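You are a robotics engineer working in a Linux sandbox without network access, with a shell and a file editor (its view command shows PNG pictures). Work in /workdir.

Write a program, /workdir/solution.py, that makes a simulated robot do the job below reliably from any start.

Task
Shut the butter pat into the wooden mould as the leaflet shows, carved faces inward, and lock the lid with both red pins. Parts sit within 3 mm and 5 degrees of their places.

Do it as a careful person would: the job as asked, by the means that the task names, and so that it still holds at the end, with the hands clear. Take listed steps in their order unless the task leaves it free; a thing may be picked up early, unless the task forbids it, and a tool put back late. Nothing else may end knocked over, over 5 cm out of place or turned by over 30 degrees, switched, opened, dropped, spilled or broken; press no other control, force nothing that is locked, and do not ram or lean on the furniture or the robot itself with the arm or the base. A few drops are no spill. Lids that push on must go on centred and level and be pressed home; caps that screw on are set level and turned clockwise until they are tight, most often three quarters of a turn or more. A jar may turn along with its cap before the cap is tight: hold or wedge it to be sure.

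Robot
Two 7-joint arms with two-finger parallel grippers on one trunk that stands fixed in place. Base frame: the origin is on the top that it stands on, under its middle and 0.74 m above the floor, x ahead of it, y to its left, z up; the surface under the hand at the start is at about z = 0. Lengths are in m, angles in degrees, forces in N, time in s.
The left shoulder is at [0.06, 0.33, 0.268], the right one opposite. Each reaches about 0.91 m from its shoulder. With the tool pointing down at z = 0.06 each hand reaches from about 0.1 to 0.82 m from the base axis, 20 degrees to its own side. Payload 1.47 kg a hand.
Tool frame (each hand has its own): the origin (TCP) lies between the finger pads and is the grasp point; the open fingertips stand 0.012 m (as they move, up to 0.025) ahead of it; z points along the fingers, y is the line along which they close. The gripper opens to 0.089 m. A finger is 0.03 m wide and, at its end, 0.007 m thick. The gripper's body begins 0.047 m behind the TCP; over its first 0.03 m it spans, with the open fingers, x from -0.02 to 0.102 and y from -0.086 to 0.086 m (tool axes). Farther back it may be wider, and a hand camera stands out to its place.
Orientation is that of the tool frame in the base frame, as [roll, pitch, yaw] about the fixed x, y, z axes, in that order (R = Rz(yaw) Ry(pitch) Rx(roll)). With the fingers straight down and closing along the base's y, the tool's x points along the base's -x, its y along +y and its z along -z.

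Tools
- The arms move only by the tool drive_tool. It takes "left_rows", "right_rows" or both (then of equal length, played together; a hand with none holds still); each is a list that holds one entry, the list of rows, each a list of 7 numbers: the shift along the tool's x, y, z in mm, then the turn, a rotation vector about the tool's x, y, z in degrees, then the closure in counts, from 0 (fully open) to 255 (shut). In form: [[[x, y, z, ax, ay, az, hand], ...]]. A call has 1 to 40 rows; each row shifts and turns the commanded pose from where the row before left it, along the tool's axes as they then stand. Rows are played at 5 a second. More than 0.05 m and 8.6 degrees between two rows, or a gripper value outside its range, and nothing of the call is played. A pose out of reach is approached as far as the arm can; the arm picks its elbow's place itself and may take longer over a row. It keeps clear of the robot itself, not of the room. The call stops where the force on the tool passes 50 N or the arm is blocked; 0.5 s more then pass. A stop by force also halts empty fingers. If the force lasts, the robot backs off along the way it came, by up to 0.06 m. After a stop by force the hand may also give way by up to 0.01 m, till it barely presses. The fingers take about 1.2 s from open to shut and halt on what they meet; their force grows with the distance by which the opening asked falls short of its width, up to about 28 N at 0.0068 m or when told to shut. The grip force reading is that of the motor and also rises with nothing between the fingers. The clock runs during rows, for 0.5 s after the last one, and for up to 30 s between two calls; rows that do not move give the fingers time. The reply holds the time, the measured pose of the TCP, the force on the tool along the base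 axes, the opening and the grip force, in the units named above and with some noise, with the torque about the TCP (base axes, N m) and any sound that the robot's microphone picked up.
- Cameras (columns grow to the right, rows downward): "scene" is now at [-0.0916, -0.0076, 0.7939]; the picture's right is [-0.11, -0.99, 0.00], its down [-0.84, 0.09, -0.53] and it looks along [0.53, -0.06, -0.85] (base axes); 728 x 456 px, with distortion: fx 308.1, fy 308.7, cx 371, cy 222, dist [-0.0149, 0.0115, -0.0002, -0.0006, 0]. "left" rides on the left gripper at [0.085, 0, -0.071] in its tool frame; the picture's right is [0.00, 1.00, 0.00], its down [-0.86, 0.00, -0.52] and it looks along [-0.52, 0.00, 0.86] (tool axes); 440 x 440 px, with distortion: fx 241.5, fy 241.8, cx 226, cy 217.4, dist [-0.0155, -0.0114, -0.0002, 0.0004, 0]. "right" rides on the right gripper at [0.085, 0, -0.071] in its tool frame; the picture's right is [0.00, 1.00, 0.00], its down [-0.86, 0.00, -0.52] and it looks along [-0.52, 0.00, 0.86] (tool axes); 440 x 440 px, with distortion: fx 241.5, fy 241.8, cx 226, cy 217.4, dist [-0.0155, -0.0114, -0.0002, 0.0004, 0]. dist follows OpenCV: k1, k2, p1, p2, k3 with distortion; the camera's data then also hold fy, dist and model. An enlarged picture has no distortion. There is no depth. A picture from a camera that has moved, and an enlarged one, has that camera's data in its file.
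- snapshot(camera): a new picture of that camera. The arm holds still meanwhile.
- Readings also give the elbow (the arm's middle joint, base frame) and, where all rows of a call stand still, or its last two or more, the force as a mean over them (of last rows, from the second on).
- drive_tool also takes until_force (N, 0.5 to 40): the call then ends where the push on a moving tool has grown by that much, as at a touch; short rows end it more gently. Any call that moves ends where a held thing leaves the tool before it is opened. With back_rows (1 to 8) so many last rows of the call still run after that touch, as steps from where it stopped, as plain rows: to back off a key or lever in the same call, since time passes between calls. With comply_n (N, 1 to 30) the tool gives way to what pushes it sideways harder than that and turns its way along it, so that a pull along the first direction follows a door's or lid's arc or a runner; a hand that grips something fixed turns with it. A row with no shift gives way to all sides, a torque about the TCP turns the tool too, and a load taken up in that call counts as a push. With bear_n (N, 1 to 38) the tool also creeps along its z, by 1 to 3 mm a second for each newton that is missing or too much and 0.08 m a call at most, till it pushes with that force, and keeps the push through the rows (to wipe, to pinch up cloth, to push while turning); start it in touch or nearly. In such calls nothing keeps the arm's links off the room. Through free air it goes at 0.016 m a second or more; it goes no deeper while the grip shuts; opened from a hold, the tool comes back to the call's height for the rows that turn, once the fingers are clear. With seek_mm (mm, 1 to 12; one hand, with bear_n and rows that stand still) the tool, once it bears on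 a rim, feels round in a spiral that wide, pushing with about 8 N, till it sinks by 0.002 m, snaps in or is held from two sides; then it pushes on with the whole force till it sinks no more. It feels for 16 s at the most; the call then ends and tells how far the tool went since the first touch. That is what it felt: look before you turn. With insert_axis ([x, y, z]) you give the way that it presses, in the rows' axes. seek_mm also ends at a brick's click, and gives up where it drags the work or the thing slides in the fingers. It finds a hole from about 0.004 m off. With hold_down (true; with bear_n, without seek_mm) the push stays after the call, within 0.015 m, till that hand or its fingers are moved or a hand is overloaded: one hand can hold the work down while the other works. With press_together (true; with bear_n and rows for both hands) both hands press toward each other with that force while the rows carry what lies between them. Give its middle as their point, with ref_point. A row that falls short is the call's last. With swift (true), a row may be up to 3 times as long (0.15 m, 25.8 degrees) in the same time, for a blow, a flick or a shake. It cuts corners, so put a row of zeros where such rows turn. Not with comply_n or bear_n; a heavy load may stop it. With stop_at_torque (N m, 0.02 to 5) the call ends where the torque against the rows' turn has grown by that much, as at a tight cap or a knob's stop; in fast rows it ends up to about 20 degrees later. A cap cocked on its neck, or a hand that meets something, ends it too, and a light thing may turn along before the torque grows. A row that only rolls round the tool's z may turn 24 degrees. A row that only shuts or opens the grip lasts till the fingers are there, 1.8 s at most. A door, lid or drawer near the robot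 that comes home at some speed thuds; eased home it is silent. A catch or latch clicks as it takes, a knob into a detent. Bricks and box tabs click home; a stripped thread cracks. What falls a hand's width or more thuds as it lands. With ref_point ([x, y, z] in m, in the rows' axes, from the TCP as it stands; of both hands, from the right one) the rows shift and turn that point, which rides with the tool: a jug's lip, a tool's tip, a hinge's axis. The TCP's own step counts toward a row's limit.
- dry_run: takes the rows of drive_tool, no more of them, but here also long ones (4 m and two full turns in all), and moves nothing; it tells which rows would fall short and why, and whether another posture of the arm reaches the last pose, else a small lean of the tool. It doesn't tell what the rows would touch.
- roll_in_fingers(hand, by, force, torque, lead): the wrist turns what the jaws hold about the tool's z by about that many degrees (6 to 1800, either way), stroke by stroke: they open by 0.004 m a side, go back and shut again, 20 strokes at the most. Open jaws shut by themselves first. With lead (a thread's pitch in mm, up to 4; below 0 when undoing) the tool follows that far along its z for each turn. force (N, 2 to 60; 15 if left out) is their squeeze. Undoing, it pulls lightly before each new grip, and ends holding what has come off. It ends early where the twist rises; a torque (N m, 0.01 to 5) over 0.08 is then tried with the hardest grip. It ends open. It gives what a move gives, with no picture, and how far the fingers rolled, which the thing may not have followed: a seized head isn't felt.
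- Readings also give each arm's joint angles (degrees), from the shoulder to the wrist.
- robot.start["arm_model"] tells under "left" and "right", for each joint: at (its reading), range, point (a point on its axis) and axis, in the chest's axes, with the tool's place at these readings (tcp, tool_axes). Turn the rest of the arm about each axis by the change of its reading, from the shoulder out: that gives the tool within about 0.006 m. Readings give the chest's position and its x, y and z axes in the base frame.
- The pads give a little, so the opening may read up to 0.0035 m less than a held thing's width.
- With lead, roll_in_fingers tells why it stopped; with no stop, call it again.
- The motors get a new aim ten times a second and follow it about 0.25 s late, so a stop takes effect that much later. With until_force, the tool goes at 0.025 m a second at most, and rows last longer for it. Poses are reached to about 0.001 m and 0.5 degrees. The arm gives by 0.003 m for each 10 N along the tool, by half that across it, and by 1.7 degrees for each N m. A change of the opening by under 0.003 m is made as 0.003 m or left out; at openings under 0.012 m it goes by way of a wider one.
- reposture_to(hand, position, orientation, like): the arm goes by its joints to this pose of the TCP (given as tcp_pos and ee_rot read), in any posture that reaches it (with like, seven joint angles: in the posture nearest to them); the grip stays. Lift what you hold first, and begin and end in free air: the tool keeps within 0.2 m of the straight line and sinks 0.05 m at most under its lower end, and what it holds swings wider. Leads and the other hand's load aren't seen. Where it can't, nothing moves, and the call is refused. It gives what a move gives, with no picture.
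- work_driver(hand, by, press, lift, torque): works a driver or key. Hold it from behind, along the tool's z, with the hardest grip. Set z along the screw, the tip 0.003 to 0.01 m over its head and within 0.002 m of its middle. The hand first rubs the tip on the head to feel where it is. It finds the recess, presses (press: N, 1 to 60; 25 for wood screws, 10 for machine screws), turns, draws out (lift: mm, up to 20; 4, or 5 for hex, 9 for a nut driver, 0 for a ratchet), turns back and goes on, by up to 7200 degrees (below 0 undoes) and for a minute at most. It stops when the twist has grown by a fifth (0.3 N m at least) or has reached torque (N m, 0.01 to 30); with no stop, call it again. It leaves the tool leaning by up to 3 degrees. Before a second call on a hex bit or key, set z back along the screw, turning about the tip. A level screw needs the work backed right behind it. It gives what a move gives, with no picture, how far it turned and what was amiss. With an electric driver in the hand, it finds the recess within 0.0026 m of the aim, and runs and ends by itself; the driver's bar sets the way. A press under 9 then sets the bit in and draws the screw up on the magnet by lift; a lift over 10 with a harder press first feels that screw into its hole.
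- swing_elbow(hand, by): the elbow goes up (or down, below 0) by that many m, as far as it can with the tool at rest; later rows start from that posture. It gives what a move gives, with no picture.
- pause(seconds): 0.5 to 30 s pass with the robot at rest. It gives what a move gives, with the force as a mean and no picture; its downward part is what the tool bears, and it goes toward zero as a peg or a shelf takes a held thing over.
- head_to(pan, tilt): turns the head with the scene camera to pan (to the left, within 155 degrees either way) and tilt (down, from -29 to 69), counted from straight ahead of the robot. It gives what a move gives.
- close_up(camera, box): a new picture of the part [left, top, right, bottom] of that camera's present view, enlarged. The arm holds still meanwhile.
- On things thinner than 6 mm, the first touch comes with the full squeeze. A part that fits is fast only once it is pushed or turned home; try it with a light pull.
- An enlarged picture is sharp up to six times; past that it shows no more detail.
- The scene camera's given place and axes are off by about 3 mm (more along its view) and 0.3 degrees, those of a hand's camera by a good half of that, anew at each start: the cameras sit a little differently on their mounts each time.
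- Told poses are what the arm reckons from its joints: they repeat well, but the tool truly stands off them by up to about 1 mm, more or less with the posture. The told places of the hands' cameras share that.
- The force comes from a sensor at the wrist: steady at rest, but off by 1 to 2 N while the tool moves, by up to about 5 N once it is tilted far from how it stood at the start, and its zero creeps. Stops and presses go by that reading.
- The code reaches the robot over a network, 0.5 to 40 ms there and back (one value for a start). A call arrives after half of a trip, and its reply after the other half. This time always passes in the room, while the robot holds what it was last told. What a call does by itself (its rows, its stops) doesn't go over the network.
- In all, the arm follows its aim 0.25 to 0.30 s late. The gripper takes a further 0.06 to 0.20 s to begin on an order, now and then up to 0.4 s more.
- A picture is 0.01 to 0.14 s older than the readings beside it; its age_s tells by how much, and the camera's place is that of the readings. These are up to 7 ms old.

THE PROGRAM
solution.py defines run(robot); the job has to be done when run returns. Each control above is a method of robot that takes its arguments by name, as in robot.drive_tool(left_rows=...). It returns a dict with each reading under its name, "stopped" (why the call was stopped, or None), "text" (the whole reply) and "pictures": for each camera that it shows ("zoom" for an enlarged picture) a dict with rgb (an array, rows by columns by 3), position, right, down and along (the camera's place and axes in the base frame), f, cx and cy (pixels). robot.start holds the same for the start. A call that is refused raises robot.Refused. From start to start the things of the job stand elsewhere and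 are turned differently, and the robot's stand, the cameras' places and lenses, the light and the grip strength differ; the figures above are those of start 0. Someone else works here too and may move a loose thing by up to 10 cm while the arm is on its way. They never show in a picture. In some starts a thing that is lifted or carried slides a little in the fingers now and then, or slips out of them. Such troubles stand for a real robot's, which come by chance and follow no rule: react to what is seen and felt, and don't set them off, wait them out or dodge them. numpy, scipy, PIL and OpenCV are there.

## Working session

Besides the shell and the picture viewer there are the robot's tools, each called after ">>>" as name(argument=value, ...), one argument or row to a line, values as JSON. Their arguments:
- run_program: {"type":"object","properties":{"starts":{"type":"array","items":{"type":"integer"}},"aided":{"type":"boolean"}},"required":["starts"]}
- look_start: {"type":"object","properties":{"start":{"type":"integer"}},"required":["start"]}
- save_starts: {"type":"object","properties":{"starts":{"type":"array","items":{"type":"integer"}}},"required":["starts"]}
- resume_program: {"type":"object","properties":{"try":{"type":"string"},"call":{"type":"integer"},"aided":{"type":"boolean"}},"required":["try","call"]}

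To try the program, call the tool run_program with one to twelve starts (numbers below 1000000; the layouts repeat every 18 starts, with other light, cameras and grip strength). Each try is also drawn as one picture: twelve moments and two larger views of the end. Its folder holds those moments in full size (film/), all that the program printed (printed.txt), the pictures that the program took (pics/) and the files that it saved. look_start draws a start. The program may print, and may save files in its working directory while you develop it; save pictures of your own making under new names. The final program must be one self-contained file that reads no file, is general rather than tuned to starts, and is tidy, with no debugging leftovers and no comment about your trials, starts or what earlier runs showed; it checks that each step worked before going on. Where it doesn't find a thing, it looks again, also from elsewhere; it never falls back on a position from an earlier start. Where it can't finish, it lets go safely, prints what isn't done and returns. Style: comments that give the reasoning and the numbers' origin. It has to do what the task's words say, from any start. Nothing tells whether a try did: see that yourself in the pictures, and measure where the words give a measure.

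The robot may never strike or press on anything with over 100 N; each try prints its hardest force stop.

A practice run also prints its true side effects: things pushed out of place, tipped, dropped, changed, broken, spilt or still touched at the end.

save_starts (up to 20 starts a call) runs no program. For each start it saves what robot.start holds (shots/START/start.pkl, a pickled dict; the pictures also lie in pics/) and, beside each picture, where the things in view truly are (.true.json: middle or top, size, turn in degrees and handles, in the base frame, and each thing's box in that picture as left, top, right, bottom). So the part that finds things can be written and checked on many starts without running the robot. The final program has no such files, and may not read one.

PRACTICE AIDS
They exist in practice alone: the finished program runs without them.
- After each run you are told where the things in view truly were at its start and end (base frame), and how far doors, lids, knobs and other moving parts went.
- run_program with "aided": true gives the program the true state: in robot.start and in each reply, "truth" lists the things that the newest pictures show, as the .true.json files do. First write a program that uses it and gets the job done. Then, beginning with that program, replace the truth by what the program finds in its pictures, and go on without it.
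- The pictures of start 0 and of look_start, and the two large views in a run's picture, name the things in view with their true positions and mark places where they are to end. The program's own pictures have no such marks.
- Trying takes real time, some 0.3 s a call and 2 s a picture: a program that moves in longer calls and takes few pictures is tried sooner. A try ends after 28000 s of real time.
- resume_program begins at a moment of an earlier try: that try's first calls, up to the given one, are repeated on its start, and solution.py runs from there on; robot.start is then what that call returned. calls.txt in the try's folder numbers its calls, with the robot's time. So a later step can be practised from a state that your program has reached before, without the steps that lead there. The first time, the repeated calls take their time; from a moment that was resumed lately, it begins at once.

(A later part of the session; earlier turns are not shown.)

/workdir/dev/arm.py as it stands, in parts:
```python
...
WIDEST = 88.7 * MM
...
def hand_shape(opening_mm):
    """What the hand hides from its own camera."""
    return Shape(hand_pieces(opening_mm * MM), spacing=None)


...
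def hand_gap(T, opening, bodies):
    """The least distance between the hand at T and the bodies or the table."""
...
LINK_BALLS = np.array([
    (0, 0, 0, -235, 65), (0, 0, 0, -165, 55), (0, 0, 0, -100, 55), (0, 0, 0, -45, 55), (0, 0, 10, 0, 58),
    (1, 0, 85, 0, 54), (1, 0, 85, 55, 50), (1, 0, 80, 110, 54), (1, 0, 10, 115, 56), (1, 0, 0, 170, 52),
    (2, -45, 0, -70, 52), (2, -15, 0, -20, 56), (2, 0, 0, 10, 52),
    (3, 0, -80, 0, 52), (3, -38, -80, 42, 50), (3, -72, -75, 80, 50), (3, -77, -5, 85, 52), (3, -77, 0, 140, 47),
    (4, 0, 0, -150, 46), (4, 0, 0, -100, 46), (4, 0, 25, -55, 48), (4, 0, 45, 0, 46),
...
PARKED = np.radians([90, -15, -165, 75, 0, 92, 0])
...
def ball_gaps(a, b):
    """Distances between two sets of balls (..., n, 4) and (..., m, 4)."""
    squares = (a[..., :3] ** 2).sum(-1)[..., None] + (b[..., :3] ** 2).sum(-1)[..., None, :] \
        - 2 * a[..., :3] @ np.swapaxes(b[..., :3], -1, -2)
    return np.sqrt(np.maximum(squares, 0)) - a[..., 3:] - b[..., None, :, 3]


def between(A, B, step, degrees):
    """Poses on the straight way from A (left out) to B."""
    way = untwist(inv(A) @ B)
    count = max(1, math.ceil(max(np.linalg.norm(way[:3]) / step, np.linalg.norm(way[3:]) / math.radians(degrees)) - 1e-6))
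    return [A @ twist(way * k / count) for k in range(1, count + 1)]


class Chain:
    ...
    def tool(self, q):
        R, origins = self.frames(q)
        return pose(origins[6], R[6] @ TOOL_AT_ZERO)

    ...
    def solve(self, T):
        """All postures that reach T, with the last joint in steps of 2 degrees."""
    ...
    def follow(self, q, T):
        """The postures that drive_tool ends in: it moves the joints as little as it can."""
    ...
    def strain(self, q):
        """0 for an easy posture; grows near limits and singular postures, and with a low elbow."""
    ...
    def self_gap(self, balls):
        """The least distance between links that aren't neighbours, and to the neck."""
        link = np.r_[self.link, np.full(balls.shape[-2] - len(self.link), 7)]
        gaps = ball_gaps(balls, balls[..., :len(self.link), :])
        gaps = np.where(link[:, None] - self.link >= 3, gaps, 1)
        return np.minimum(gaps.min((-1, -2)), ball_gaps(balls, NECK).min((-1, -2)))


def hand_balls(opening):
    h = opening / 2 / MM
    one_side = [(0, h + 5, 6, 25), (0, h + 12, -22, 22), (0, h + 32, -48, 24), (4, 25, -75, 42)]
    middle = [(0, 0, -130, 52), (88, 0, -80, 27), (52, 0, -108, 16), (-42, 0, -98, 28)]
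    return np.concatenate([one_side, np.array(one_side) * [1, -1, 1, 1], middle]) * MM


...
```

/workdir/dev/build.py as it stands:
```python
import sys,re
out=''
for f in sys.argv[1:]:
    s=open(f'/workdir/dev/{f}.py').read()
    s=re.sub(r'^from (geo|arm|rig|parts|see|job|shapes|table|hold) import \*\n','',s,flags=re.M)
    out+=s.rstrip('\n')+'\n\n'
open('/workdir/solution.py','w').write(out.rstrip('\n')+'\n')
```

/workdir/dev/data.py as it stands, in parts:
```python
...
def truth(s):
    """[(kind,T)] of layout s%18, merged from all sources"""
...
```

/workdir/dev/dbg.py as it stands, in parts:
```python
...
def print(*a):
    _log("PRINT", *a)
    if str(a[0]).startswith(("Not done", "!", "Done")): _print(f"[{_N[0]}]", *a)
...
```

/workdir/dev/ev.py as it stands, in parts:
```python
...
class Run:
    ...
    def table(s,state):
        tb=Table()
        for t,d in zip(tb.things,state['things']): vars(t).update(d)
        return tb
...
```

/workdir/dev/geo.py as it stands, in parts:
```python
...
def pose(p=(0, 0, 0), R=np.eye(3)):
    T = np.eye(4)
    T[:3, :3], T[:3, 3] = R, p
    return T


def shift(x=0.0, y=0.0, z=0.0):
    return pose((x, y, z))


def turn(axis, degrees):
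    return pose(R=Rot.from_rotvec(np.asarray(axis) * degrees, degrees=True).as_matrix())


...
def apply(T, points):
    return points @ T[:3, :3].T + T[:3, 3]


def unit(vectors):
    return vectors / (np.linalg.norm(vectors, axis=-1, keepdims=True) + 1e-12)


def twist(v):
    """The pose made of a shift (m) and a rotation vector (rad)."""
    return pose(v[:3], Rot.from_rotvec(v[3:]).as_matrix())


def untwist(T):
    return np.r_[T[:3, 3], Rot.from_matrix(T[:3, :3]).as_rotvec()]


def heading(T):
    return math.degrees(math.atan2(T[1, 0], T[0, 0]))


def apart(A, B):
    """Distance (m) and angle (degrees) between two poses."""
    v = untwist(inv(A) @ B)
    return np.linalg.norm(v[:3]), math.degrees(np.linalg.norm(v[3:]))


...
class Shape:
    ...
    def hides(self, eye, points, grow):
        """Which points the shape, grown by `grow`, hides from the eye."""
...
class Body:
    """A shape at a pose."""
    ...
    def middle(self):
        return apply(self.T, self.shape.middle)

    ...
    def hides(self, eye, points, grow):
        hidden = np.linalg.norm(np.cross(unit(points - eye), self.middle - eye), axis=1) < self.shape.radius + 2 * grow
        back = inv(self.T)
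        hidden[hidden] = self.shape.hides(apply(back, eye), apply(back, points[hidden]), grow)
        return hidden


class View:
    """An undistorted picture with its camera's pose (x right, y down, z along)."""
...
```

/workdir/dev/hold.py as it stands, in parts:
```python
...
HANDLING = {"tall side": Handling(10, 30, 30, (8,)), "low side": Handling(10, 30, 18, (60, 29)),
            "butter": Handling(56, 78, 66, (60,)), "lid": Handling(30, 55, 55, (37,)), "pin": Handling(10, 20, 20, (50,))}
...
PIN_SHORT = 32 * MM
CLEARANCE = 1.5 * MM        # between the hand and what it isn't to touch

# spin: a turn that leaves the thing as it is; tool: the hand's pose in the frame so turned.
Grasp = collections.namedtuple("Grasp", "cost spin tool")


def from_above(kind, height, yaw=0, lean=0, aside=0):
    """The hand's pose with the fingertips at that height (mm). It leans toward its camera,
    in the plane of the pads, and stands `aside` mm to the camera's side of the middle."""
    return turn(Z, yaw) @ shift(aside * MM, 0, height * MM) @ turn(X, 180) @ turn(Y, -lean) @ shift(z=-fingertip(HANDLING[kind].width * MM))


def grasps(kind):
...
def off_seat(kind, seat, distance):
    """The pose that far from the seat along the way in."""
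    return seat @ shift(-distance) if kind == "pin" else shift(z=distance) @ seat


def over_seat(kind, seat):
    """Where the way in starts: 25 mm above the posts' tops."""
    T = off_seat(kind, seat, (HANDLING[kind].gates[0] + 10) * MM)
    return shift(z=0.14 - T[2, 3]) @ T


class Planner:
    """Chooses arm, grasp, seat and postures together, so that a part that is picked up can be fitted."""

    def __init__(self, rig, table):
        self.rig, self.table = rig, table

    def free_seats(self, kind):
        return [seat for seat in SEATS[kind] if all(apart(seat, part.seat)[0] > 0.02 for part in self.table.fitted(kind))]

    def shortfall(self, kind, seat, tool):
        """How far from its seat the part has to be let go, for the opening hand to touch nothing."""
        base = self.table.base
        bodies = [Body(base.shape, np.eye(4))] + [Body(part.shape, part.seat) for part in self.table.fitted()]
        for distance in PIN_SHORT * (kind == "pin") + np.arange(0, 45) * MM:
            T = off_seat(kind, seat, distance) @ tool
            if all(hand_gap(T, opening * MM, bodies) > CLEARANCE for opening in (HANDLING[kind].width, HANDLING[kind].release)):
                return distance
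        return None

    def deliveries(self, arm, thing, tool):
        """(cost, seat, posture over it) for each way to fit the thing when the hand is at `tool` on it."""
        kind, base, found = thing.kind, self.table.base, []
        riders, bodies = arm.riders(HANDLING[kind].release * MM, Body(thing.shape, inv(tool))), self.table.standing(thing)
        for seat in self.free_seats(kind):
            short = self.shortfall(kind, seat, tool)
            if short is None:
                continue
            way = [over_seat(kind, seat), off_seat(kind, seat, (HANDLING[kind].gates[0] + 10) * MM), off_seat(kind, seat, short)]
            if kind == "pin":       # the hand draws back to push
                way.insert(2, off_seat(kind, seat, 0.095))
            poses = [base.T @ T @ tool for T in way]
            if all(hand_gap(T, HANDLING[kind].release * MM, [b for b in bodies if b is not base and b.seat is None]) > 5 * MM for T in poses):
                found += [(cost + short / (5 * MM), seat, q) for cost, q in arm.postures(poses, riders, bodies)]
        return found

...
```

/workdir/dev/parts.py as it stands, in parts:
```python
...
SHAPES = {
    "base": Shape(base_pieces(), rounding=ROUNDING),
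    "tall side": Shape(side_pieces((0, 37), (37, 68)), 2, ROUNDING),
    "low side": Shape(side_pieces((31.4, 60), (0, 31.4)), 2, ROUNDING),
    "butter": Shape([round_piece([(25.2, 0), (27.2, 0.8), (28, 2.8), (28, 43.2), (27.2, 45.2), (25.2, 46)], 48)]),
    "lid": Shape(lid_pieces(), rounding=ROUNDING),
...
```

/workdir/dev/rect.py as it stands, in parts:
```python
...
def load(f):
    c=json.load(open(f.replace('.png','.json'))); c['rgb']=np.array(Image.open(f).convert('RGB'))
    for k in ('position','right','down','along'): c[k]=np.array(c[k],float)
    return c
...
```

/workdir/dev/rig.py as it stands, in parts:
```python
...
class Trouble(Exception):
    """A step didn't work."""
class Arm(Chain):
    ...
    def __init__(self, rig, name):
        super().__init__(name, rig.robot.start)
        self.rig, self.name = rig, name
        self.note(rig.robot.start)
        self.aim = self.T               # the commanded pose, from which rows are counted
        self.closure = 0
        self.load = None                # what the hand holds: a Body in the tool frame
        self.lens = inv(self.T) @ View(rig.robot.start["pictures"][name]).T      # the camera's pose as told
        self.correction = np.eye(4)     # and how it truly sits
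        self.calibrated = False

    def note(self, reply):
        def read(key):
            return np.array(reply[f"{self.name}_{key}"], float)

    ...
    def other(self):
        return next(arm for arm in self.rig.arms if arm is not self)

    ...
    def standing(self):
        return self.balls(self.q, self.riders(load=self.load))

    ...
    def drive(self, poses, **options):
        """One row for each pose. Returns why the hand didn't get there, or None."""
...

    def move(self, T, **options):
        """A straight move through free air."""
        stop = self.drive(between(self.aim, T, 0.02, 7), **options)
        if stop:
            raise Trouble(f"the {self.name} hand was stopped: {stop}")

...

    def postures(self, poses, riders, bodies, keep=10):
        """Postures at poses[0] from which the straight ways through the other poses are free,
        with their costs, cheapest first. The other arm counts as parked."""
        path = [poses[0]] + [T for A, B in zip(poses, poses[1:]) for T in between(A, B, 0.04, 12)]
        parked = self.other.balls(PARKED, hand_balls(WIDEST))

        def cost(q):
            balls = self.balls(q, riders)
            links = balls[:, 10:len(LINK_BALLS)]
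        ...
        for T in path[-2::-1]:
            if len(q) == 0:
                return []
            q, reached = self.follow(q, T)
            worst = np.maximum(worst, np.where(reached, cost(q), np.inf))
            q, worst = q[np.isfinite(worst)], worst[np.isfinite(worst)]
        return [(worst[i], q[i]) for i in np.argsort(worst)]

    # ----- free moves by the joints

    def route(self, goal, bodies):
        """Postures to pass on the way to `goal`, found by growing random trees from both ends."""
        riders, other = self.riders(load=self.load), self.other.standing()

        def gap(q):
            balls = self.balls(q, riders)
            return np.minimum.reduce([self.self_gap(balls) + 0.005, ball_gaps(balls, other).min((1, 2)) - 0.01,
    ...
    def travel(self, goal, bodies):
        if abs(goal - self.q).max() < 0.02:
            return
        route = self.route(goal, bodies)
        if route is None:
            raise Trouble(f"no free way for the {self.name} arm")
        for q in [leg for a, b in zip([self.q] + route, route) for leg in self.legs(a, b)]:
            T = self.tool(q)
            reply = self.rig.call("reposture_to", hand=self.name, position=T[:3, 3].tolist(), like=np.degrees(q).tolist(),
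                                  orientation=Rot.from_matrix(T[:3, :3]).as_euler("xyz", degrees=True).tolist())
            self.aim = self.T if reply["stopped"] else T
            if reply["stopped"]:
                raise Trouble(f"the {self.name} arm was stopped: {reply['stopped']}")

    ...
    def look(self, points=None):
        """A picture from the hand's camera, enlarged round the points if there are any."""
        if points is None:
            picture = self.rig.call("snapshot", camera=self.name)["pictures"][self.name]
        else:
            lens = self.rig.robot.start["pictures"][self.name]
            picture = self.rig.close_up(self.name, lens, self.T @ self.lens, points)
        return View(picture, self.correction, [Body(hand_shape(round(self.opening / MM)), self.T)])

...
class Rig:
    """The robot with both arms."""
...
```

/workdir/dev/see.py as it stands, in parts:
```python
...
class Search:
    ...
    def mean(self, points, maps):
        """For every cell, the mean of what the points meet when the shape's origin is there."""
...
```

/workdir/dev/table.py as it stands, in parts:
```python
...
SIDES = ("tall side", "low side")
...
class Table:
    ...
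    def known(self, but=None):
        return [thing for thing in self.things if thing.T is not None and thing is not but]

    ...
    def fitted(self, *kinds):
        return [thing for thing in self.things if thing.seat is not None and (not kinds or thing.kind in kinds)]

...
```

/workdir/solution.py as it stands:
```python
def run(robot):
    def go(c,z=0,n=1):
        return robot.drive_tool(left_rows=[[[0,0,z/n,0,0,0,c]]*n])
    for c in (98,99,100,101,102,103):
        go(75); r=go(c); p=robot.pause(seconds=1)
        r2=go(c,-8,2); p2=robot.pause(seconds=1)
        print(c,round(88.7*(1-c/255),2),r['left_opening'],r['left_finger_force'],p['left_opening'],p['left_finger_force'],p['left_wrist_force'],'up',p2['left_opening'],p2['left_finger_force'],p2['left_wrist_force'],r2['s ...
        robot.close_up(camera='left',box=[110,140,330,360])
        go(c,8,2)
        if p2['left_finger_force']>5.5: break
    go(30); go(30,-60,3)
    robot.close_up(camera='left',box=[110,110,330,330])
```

View /workdir/pics/a.png

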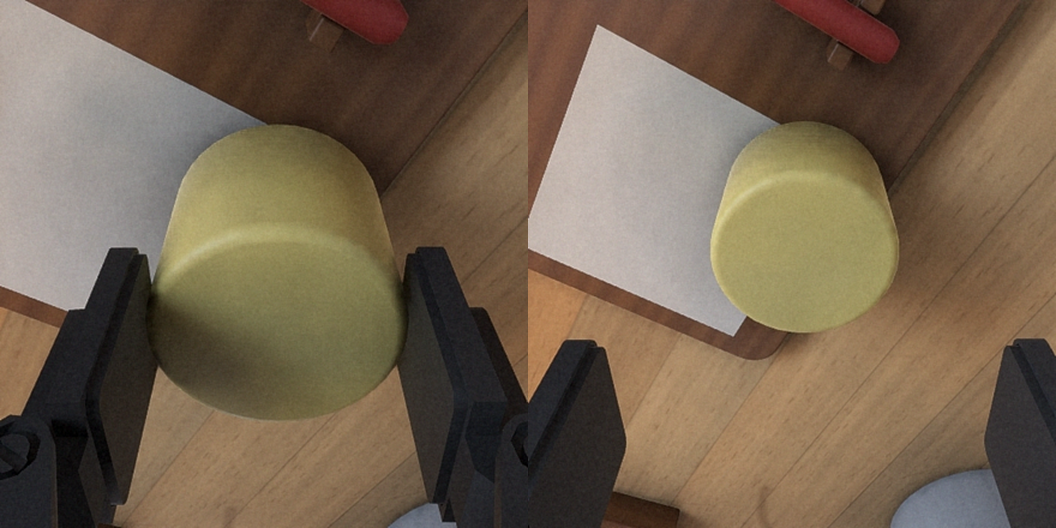

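```bash
cd /workdir; python3 - <<'EOF'
p='/workdir/dev/rig.py';s=open(p).read()
a=s.index('    def postures(self');b=s.index('    # ----- free moves by the joints')
s=s[:a]+'''    def costs(self, q, riders, bodies, avoid=None):
        """How bad each posture is; infinite if a link comes within 10 mm of anything. The other
        arm counts as parked, unless its balls are given."""
        balls = self.balls(q, riders)
        avoid = self.other.parked if avoid is None else avoid
        gap = np.minimum.reduce([self.self_gap(balls), ball_gaps(balls, avoid).min((1, 2)) - 0.005,
                                 self.rig.gap(balls[:, 10:len(LINK_BALLS)], bodies) - 0.005])
        return np.where(gap > 0.01, self.strain(q) + (np.maximum(0, 0.04 - gap) / 0.02) ** 2, np.inf)

    def flow(self, q, poses, riders, bodies):
        """Where the straight ways through the poses take each of the postures q, and the worst cost on the way."""
        q, worst = np.array(q), np.zeros(len(q))
        for T in (T for A, B in zip(poses, poses[1:]) for T in between(A, B, 0.04, 12)):
            alive = np.isfinite(worst)
            if not alive.any():
                break
            q[alive], reached = self.follow(q[alive], T)
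            worst[alive] = np.maximum(worst[alive], np.where(reached, self.costs(q[alive], riders, bodies), np.inf))
        return q, worst

    def postures(self, poses, riders, bodies, avoid=None):
        """A dozen unlike postures at poses[0] from which the ways through the other poses are free, and their costs."""
        q = self.solve(poses[-1])
        if len(q) == 0:
            return q, np.zeros(0)
        q = q[np.argsort(self.strain(q))[:160]]
        costs, chosen = self.costs(q, riders, bodies, avoid), []
        for i in np.argsort(costs):
            if np.isfinite(costs[i]) and len(chosen) < 12 and all(abs(q[i] - q[j]).max() > 0.35 for j in chosen):
                chosen.append(i)
        q, worst = self.flow(q[chosen], poses[::-1], riders, bodies)
        worst = np.maximum(worst, costs[chosen])
        return q[np.isfinite(worst)], worst[np.isfinite(worst)]

'''+s[b:]
s=s.replace('''        self.calibrated = False
''','''        self.calibrated = False
        self.parked = self.balls(PARKED, hand_balls(WIDEST))
''')
s=s.replace('''    def move(self, T, **options):
        """A straight move through free air."""
        stop = self.drive(between(self.aim, T, 0.02, 7), **options)''','''    def move(self, *poses):
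        """Straight moves through free air."""
        stop = self.drive([T for A, B in zip((self.aim,) + poses, poses) for T in between(A, B, 0.025, 7)])''')
s=s.replace('''        return View(picture, self.correction, [Body(hand_shape(round(self.opening / MM)), self.T)])''',
'''        hands = [Body(hand_shape(round(arm.opening / MM)), arm.T) for arm in self.rig.arms]
        return View(picture, self.correction, hands)''')
s=s.replace('''        if abs(goal - self.q).max() < 0.02:''','''        if abs(goal - self.q).max() < (0.15 if goal is PARKED else 0.02):''')
open(p,'w').write(s)

p='/workdir/dev/hold.py';s=open(p).read()
a=s.index('    def deliveries(self')
s=s[:a]+'''    def way_in(self, thing, seat, tool):
        """The hand's poses from over the seat to where it lets go; None if the hand has no room."""
        kind, base = thing.kind, self.table.base
        short = self.shortfall(kind, seat, tool)
        if short is None:
            return None
        distances = [(HANDLING[kind].gates[0] + 10) * MM] + [0.085] * (kind == "pin") + [short]      # it draws back to push a pin
        poses = [base.T @ T @ tool for T in [over_seat(kind, seat)] + [off_seat(kind, seat, d) for d in distances]]
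        loose = [other for other in self.table.standing(thing) if other is not base and other.seat is None]
        return poses if all(hand_gap(T, HANDLING[kind].release * MM, loose) > 5 * MM for T in poses) else None

    def delivery(self, arm, thing, tool, start, postures, costs, bound=np.inf):
        """The best way to a seat for a hand that holds the thing at `tool` and stands at `start` in one of the
        postures. A load is best carried low and straight; failing that, the arm goes by its joints."""
        kind, bodies, best = thing.kind, self.table.standing(thing), None
        riders = arm.riders(HANDLING[kind].release * MM, Body(thing.shape, inv(tool)))
        for seat in sorted(self.free_seats(kind), key=lambda seat: apart(start, self.table.base.T @ seat @ tool)[1]):
            way = self.way_in(thing, seat, tool)
            if way is None:
                continue
            drop = self.shortfall(kind, seat, tool) - (kind == "pin") * PIN_SHORT - (kind == "butter") * BUTTER_FALL
            raised = shift(z=max(0, way[0][2, 3] - start[2, 3])) @ start
            halfway, angle = raised @ twist(untwist(inv(raised) @ way[0]) / 2), apart(raised, way[0])[1]
            other_way_round = pose(halfway[:3, 3], turn(Z, 180)[:3, :3] @ halfway[:3, :3])
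            for via, toll in ((halfway, angle / 200), (other_way_round, (360 - angle) / 200), (None, 5)):
                toll += max(0, drop) / (5 * MM)
                if toll + costs.min() >= bound or via is other_way_round and angle < 90:
                    continue
                if via is None:
                    goals, worst = arm.postures(way, riders, bodies)
                    routes = [(worst[j] + 0.3 * np.linalg.norm(goal - q), i, goal) for j, goal in enumerate(goals) for i, q in enumerate(postures)]
                else:
                    swept = [T for A, B in ((raised, via), (via, way[0])) for T in between(A, B, 0.03, 15)]
                    if self.rig.gap(np.concatenate([placed(T, riders) for T in swept]), bodies) < 5 * MM:
                        continue
                    worst = arm.flow(postures, [start, raised, via] + way, riders, bodies)[1]
                    routes = [(cost, i, [raised, via, way[0]]) for i, cost in enumerate(worst)]
                for cost, i, route in routes:
                    if toll + costs[i] + cost < bound:
                        bound = toll + costs[i] + cost
                        best = Delivery(bound, i, seat, route)
        return best

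    def reach(self, thing, grasp):
        """The hand's poses before, at and after the grasp."""
        T = thing.T @ grasp.spin @ grasp.tool
        return T @ shift(z=-0.08), T, shift(z=0.03) @ T

    def room(self, thing, grasp):
        """The least gap round the hand as it comes down on the thing and shuts."""
        T, handling, bodies = self.reach(thing, grasp)[1], HANDLING[thing.kind], self.table.standing(thing)
        return min(hand_gap(T @ shift(z=-back * MM), opening * MM, bodies)
                   for back, opening in ((0, handling.width), (0, handling.open), (25, handling.open), (50, handling.open)))

    def fetch(self, things):
        """The best (thing, arm, grasp, posture to start from)."""
        kind, best, least = things[0].kind, None, np.inf
        for grasp, thing in sorted(itertools.product(grasps(kind), things), key=lambda pair: pair[0].cost):
            room = self.room(thing, grasp)
            for arm in self.rig.arms if room > CLEARANCE else ():
                toll = grasp.cost + max(0, 4 * MM - room) / MM
                if toll + 0.5 >= least:
                    continue
                poses, riders, bodies = self.reach(thing, grasp), arm.riders(HANDLING[kind].open * MM), self.table.standing(thing)
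                postures, costs = arm.postures(poses, riders, bodies)
                if len(postures):
                    costs = costs + toll + 0.1 * np.linalg.norm(arm.q - postures, axis=1)
                    lifted = arm.flow(postures, poses, riders, bodies)[0]
                    delivery = self.delivery(arm, thing, grasp.tool, poses[-1], lifted, costs, least - 0.2)
                    if delivery:
                        best, least = (thing, arm, grasp, postures[delivery.posture]), delivery.cost
        if best is None:
            raise Trouble(f"no hand can take the {kind} to its place")
        return best

    def viewpoint(self, arms, point, outlooks, avoid=None):
        """The best (arm, posture) for a hand's camera to look at the point. Each outlook is a cost
        and the camera's place: its azimuth, its slant from plumb and its distance."""
        best, least, bodies = None, np.inf, self.table.standing()
        for (toll, azimuth, slant, distance), arm, spin in itertools.product(sorted(outlooks), arms, (0, 60, -60, 180)):
            # The fingers fill the lower part of the picture, so the point is put 10 degrees above its middle.
            T = looking_at(point, azimuth, slant, distance) @ turn(Z, spin) @ turn(X, -10) @ inv(arm.lens)
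            toll, riders = toll + abs(spin) / 90, arm.riders()
            if toll < least and self.rig.gap(placed(T, riders), bodies) > 0.03:
                postures, costs = arm.postures([T], riders, bodies, avoid)
                for q, cost in zip(postures, toll + costs + 0.1 * np.linalg.norm(arm.q - postures, axis=1)):
                    if cost < least:
                        best, least = (arm, q), cost
        return best

    def watchpoint(self, arm, thing, seat):
        """Where the other hand can watch this one fit the thing. What slides in the fingers does so along
        the pads, which the holding hand's camera sees edge-on; so the other looks at the pads face-on."""
        way = self.way_in(thing, seat, inv(arm.load.T))
        riders, bodies, q = arm.riders(load=arm.load), self.table.standing(), arm.q[None]
        swept = [arm.standing()]
        for A, B in zip([arm.T] + way, way):
            q = arm.flow(q, [A, B], riders, bodies)[0]
            swept.append(arm.balls(q[0], riders))
        swept = np.concatenate(swept) + [0, 0, 0, 0.01]
        points = apply(way[1] @ arm.load.T, thing.shape.points[::7])
        screens = bodies + [Body(hand_shape(round(arm.opening / MM)), way[1])]
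        point, outlooks = (2 * points.mean(0) + self.table.base.middle) / 3, []
        for side, off, slant, distance in itertools.product((90, -90), (0, 20, -20, 40, -40, 55, -55), (55, 42), (0.34, 0.42)):
            azimuth = heading(way[1]) + side + off
            eye = looking_at(point, azimuth, slant, distance)[:3, 3]
            hidden = np.any([body.hides(eye, points, 0) for body in screens], 0).mean()
            sight_line = np.c_[np.linspace(eye, point, 12)[:9], np.full(9, 0.02)]
            if ball_gaps(sight_line, swept[swept[:, 3] > 0.054]).min() > 0:
                outlooks.append((5 * hidden + (off / 40) ** 2 + (slant < 50) / 2 + (distance > 0.4) / 2, azimuth, slant, distance))
        return self.viewpoint([arm.other], point, outlooks, swept)
'''
s=s.replace('''def from_above(kind''','''# route: poses to pass, or a posture to go to; posture: which of those offered it starts from.
Delivery = collections.namedtuple("Delivery", "cost posture seat route")


def from_above(kind''').replace('''"cost spin tool")


# route''','''"cost spin tool")
# route''')
s=s.replace('''CLEARANCE = 1.5''','''# There is no room for fingers beside the butter, so it slips from them over this last stretch.
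BUTTER_FALL = 26 * MM
CLEARANCE = 1.5''')
s=s.replace('''class Planner:''','''def looking_at(point, azimuth, slant, distance):
    """The pose of an upright camera that has the point in the middle of its picture."""
    return shift(*point) @ turn(Z, azimuth + 90) @ turn(X, 180 + slant) @ shift(z=-distance)


def placed(T, balls):
    return np.c_[apply(T, balls[:, :3]), balls[:, 3]]


class Planner:''')
s=s.replace('''        self.rig, self.table = rig, table
''','''        self.rig, self.table = rig, table
        self.shortfalls = {}
''')
s=s.replace('''        base = self.table.base
        bodies = [Body(base.shape, np.eye(4))] + [Body(part.shape, part.seat) for part in self.table.fitted()]
        for distance in PIN_SHORT * (kind == "pin") + np.arange(0, 45) * MM:
            T = off_seat(kind, seat, distance) @ tool
            if all(hand_gap(T, opening * MM, bodies) > CLEARANCE for opening in (HANDLING[kind].width, HANDLING[kind].release)):
                return distance
        return None
''','''        bodies = [Body(SHAPES["base"], np.eye(4))] + [Body(part.shape, part.seat) for part in self.table.fitted()]
        key = kind, len(bodies), seat.tobytes(), tool.tobytes()
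        if key not in self.shortfalls:
            self.shortfalls[key] = next((distance for distance in PIN_SHORT * (kind == "pin") + np.arange(0, 45) * MM
                                         if all(hand_gap(off_seat(kind, seat, distance) @ tool, opening * MM, bodies) > CLEARANCE
                                                for opening in (HANDLING[kind].width, HANDLING[kind].release))), None)
        return self.shortfalls[key]
''')
open(p,'w').write(s)
EOF
cat > dev/p2.py <<'EOF'
from data import *; from hold import *
class Fake:
    def __init__(s,n): s.start=pickle.load(open(f'/workdir/shots/{n}/start.pkl','rb'))
def setup(s):
    rig=Rig(Fake(s));tb=Table()
    for k,T in truth(s):
        t=next(t for t in tb.things if t.kind==k and t.T is None);t.T=T@turn(Z,180) if k in SIDES else T;t.faced=True
    for a in rig.arms: a.q=PARKED;a.T=a.tool(PARKED);a.opening=.03
    pts=np.concatenate([t.corners for t in tb.known()]+[[a.shoulder for a in rig.arms]])[:,:2]
    rig.area=pts.min(0)-.05,pts.max(0)+.05
    return rig,tb
def plan_all(rig,tb):
    P=Planner(rig,tb);line=''
    for k in ['tall side']*2+['low side']*2+['butter','lid','pin','pin']:
        t0=time.time()
        try:
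            th,arm,g,q=P.fetch([t for t in tb.things if t.kind==k and t.seat is None]);t1=time.time()
            poses=P.reach(th,g);q,c=arm.flow(q[None],poses,arm.riders(.03),tb.standing(th));arm.q=q[0];arm.T=poses[-1];arm.opening=HANDLING[k].width*MM
            arm.load=Body(th.shape,inv(g.tool));th.held=True
            d=P.delivery(arm,th,g.tool,arm.T,q,np.zeros(1))
            arm.q=arm.flow(q,[arm.T]+d.route,arm.riders(),tb.standing())[0][0] if isinstance(d.route,list) else d.route;arm.T=arm.tool(arm.q);arm.other.q=PARKED
            t2=time.time();w=P.watchpoint(arm,th,d.seat);ws='NOWATCH'
            if w:
                cam=w[0].tool(w[1])@w[0].lens;v=cam[:3,3]-(tb.base.T@d.seat)[:3,3]
                ws=f'w{math.degrees(math.acos(abs(unit(v[:2])@unit(arm.T[:2,1])))):.0f}'+('' if w[0].route(w[1],tb.standing()) else 'NOROUTE')
            line+=f' {k[:3]}:{arm.name[0]} g{g.cost:.1f} p{c[0]:.1f} d{d.cost:.1f}{"" if isinstance(d.route,list) else "JOINT"} {ws} {t1-t0:.0f}+{time.time()-t2:.0f}s|'
            th.seat=d.seat;th.T=tb.base.T@d.seat;th.held=False;arm.load=None;arm.opening=.03
        except Trouble as e:
            line+=f' {k[:3]}:FAIL|';th=next(t for t in tb.things if t.kind==k and t.seat is None);th.seat=P.free_seats(k)[0];th.T=tb.base.T@th.seat
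    return line
if __name__=='__main__':
  for s in map(int,sys.argv[1:]): print(s,plan_all(*setup(s)),flush=True)
EOF
cd dev; export OMP_NUM_THREADS=1 OPENBLAS_NUM_THREADS=1; (python3 p2.py 0 1 2 3 4 5 6 7 8 > /tmp/a.txt 2>&1 &  python3 p2.py 9 10 11 12 13 14 15 16 17 > /tmp/b.txt 2>&1; wait); cat /tmp/a.txt /tmp/b.txt
```

```text
0  tal:l g0.0 p0.4 d0.7 w0 1+2s| tal:r g2.0 p0.0 d1.1 w0 1+1s| low:r g0.0 p0.0 d0.3 w21 1+1s| low:l g0.0 p0.1 d1.2 w21 1+1s| but:r g1.5 p0.0 d1.0 w0 10+1s| lid:l g1.0 p0.1 d0.7 w40 0+1s| pin:r g1.2 p0.0 d0.3 w9 1+1s| pin:r g1.8 p0.4 d0.7 w9 1+1s|
1  tal:l g0.0 p1.3 d1.3 w21 1+1s| tal:r g2.0 p0.0 d0.7 w21 1+2s| low:r g0.0 p0.1 d0.5 w0 1+1s| low:l g0.5 p5.0 d9.8JOINT w38 0+1s| but:l g0.0 p0.2 d1.5 w40 15+1s| lid:l g1.0 p0.0 d0.8 w55 2+1s| pin:l g0.0 p0.1 d1.4 w42 2+2s| pin:l g1.2 p0.5 d1.9 w26 1+0s|
2  tal:l g2.0 p0.0 d0.6 w21 2+0s| tal:r g2.0 p0.1 d1.1 w21 1+2s| low:r g0.0 p0.2 d0.6 w0 1+0s| low:r g2.0 p0.1 d3.0 w19 1+1s| but:l g0.0 p0.7 d2.0 w55 24+1s| lid:r g1.0 p0.1 d0.4 w20 1+0s| pin:l g0.0 p0.0 d1.1 w32 2+1s| pin:l g0.0 p0.1 d4.0 w9 3+1s|
3  tal:l g0.0 p0.3 d1.9 w0 1+1s| tal:l g0.0 p0.7 d6.9JOINT w0 1+1s| low:l g0.0 p0.1 d1.1 w19 1+0s| low:l g0.0 p1.6 d3.2 w21 1+1s| but:l g0.0 p0.1 d2.4 w40 20+1s| lid:r g0.0 p0.6 d0.6 w40 1+0s| pin:l g0.0 p0.0 d0.8 w26 1+2s| pin:l g0.0 p0.2 d3.4 w26 2+1s|
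4  tal:r g0.0 p0.5 d0.7 w0 1+1s| tal:l g2.0 p0.0 d0.7 w0 1+2s| low:l g0.0 p0.0 d0.2 w0 0+1s| low:l g0.0 p0.0 d2.2 w21 0+2s| but:r g1.5 p0.0 d1.0 w20 10+1s| lid:l g2.0 p0.0 d0.3 w20 1+1s| pin:r g1.2 p0.0 d0.5 w11 1+1s| pin:r g1.8 p0.4 d0.7 w13 1+1s|
5  tal:l g2.0 p0.0 d0.8 w42 2+1s| tal:l g0.0 p0.9 d3.7 w19 1+0s| low:r g0.0 p0.0 d1.1 w21 1+3s| low:l g0.0 p0.8 d1.4 w21 1+0s| but:l g0.0 p0.6 d1.8 w40 26+1s| lid:r g1.0 p0.1 d0.1 w40 1+2s| pin:l g0.0 p0.0 d1.3 w9 3+0s| pin:l g0.0 p0.0 d8.2JOINT w7 4+1s|
6  tal:r g0.0 p0.3 d0.8 w0 1+1s| tal:l g2.0 p0.1 d0.7 w21 1+2s| low:l g0.0 p0.0 d0.1 w19 0+2s| low:l g0.0 p0.0 d0.9 w0 1+1s| but:r g1.5 p0.0 d0.9 w20 10+1s| lid:l g1.0 p0.2 d1.0 w20 1+2s| pin:r g1.2 p0.0 d0.6 w9 1+1s| pin:r g1.8 p0.7 d0.9 w9 1+2s|
7  tal:l g0.0 p0.3 d0.8 w21 1+1s| tal:r g2.0 p0.0 d0.6 w21 1+1s| low:r g0.0 p0.1 d1.0 w42 1+1s| low:r g0.0 p0.0 d1.3 w38 1+1s| but:l g0.0 p0.0 d0.5 w20 3+1s| lid:l g0.0 p0.1 d0.9 w40 0+1s| pin:l g0.0 p0.0 d0.4 w37 1+2s| pin:l g0.0 p0.1 d2.1 w25 2+1s|
8  tal:r g0.0 p0.4 d0.8 w0 2+2s| tal:l g2.0 p0.0 d1.1 w19 1+2s| low:l g0.0 p0.0 d0.1 w0 0+1s| low:l g0.0 p0.0 d0.9 w21 0+1s| but:r g0.0 p0.0 d0.1 w55 2+2s| lid:l g1.0 p0.0 d0.2 w40 1+1s| pin:r g1.2 p0.0 d0.4 w13 1+1s| pin:r g1.8 p0.7 d1.1 w11 1+1s|
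9  tal:l g0.0 p0.5 d1.0 w0 1+1s| tal:r g2.0 p0.0 d0.8 w42 1+1s| low:l g0.0 p0.3 d0.8 w19 1+0s| low:r g2.0 p0.1 d0.4 w21 1+0s| but:l g1.5 p0.0 d0.9 w55 10+1s| lid:r g0.0 p0.6 d0.6 w20 0+0s| pin:l g0.0 p0.0 d0.8 w63 1+2s| pin:l g0.0 p0.5 d1.3 w9 1+1s|
10  tal:l g0.0 p0.3 d1.5 w21 1+1s| tal:r g2.0 p0.2 d1.0 w21 1+1s| low:r g0.0 p0.0 d0.5 w21 1+0s| low:l g0.0 p1.0 d1.5 w19 1+0s| but:l g1.5 p0.2 d1.4 w55 7+2s| lid:r g0.0 p0.7 d0.9 w40 1+1s| pin:l g0.0 p0.0 d0.7 w32 1+2s| pin:l g0.0 p0.1 d2.7 w9 2+1s|
11  tal:r g0.0 p0.0 d0.5 w0 1+2s| tal:l g0.0 p0.2 d0.4 w19 0+2s| low:r g0.0 p0.0 d0.1 w0 1+2s| low:l g0.0 p0.0 d1.0 w0 1+1s| but:r g0.0 p0.3 d1.0 w55 7+3s| lid:l g0.0 p0.3 d1.3 w40 1+2s| pin:r g1.2 p0.0 d0.6 w7 1+1s| pin:r g1.8 p0.4 d0.7 w9 1+1s|
12  tal:l g0.0 p0.8 d1.3 w21 1+0s| tal:r g2.0 p0.0 d0.5 w42 1+2s| low:r g0.0 p0.2 d0.6 w21 1+0s| low:l g0.0 p3.9 d9.8JOINT w0 0+1s| but:l g1.5 p0.1 d1.5 w55 12+1s| lid:r g1.0 p0.4 d0.6 w20 1+0s| pin:l g0.0 p0.0 d1.2 w30 1+1s| pin:l g0.8 p0.5 d8.2JOINT w9 2+1s|
13  tal:l g0.0 p0.1 d0.3 w0 1+1s| tal:l g0.0 p1.3 d1.4 w21 1+1s| low:r g0.0 p0.0 d0.3 w38 1+2s| low:l g0.0 p0.0 d0.7 w19 1+0s| but:r g0.0 p1.6 d1.7 w20 10+1s| lid:r g1.0 p0.0 d0.6 w55 1+1s| pin:r g0.0 p0.2 d1.2 w9 2+2s| pin:r g0.0 p0.7 d2.7 w30 1+1s|
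14  tal:r g0.0 p0.4 d0.7 w0 1+1s| tal:l g2.0 p0.0 d1.0 w19 1+1s| low:l g0.0 p0.0 d0.2 w0 0+1s| low:l g0.0 p0.0 d0.8 w21 0+1s| but:r g0.0 p0.1 d0.5 w0 3+3s| lid:l g1.0 p0.0 d0.5 w40 1+3s| pin:r g0.8 p0.3 d0.9 w9 1+2s| pin:r g1.2 p1.7 d2.2 w11 1+2s|
15  tal:r g2.0 p0.0 d0.2 w0 2+0s| tal:l g2.0 p0.2 d1.1 w19 1+0s| low:r g0.0 p0.0 d0.8 w38 1+1s| low:r g2.0 p0.0 d2.1 w21 1+1s| but:l g1.5 p0.0 d1.9 w40 14+1s| lid:r g0.0 p0.1 d0.2 w40 1+1s| pin:l g0.0 p0.0 d0.8 w9 2+0s| pin:r g1.2 p0.9 d3.6 w30 5+3s|
16  tal:l g0.0 p0.2 d1.1 w0 1+1s| tal:r g2.0 p0.1 d0.8 w21 1+2s| low:r g0.0 p0.0 d0.1 w0 1+0s| low:l g0.0 p1.3 d1.3 w19 1+0s| but:l g0.0 p0.0 d1.4 w0 9+0s| lid:r g1.0 p0.1 d0.3 w20 1+0s| pin:l g0.0 p0.0 d0.8 w25 1+2s| pin:l g0.0 p0.2 d2.2 w26 1+0s|
17  tal:l g0.0 p0.5 d0.2 w0 1+1s| tal:l g0.0 p0.9 d3.5 w19 2+1s| low:l g0.0 p0.0 d0.5 w0 1+1s| low:r g0.0 p0.2 d0.8 w19 0+1s| but:r g3.0 p2.5 d3.2 w20 11+1s| lid:r g1.0 p1.0 d0.8 w40 2+1s| pin:r g0.0 p2.0 d3.3 w42 3+2s| pin:r g1.2 p2.2 d5.1 w9 2+2s|
```

```bash
cd /workdir; ls dev; wc -l dev/*.py; cat dev/b.sh
```

```text
arm.py
b.sh
build.py
c1.py
c2.py
d2.py
data.py
dbg.py
dims.py
ev.py
f1.py
f2.py
f3.py
fing.py
geo.py
h1.py
h2.py
hold.py
job.py
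k1.py
kin.py
mont.py
mot.py
p1.py
p2.py
parts.py
rect.py
rig.py
see.py
shapes.py
t1.py
t2.py
table.py
x1.py
x2.py
   219 dev/arm.py
     7 dev/build.py
    27 dev/c1.py
    17 dev/c2.py
    13 dev/d2.py
    23 dev/data.py
    65 dev/dbg.py
    53 dev/dims.py
    29 dev/ev.py
    19 dev/f1.py
    10 dev/f2.py
    10 dev/f3.py
    41 dev/fing.py
   296 dev/geo.py
     9 dev/h1.py
    16 dev/h2.py
   204 dev/hold.py
   242 dev/job.py
    17 dev/k1.py
    51 dev/kin.py
    11 dev/mont.py
    32 dev/mot.py
     8 dev/p1.py
    32 dev/p2.py
    60 dev/parts.py
    30 dev/rect.py
   269 dev/rig.py
   143 dev/see.py
    38 dev/shapes.py
    18 dev/t1.py
    21 dev/t2.py
   177 dev/table.py
    56 dev/x1.py
    27 dev/x2.py
  2290 total
#!/bin/bash
cd /workdir; python3 dev/build.py geo parts see table arm rig hold job $@; python3 -m py_compile solution.py && wc -l solution.py
```

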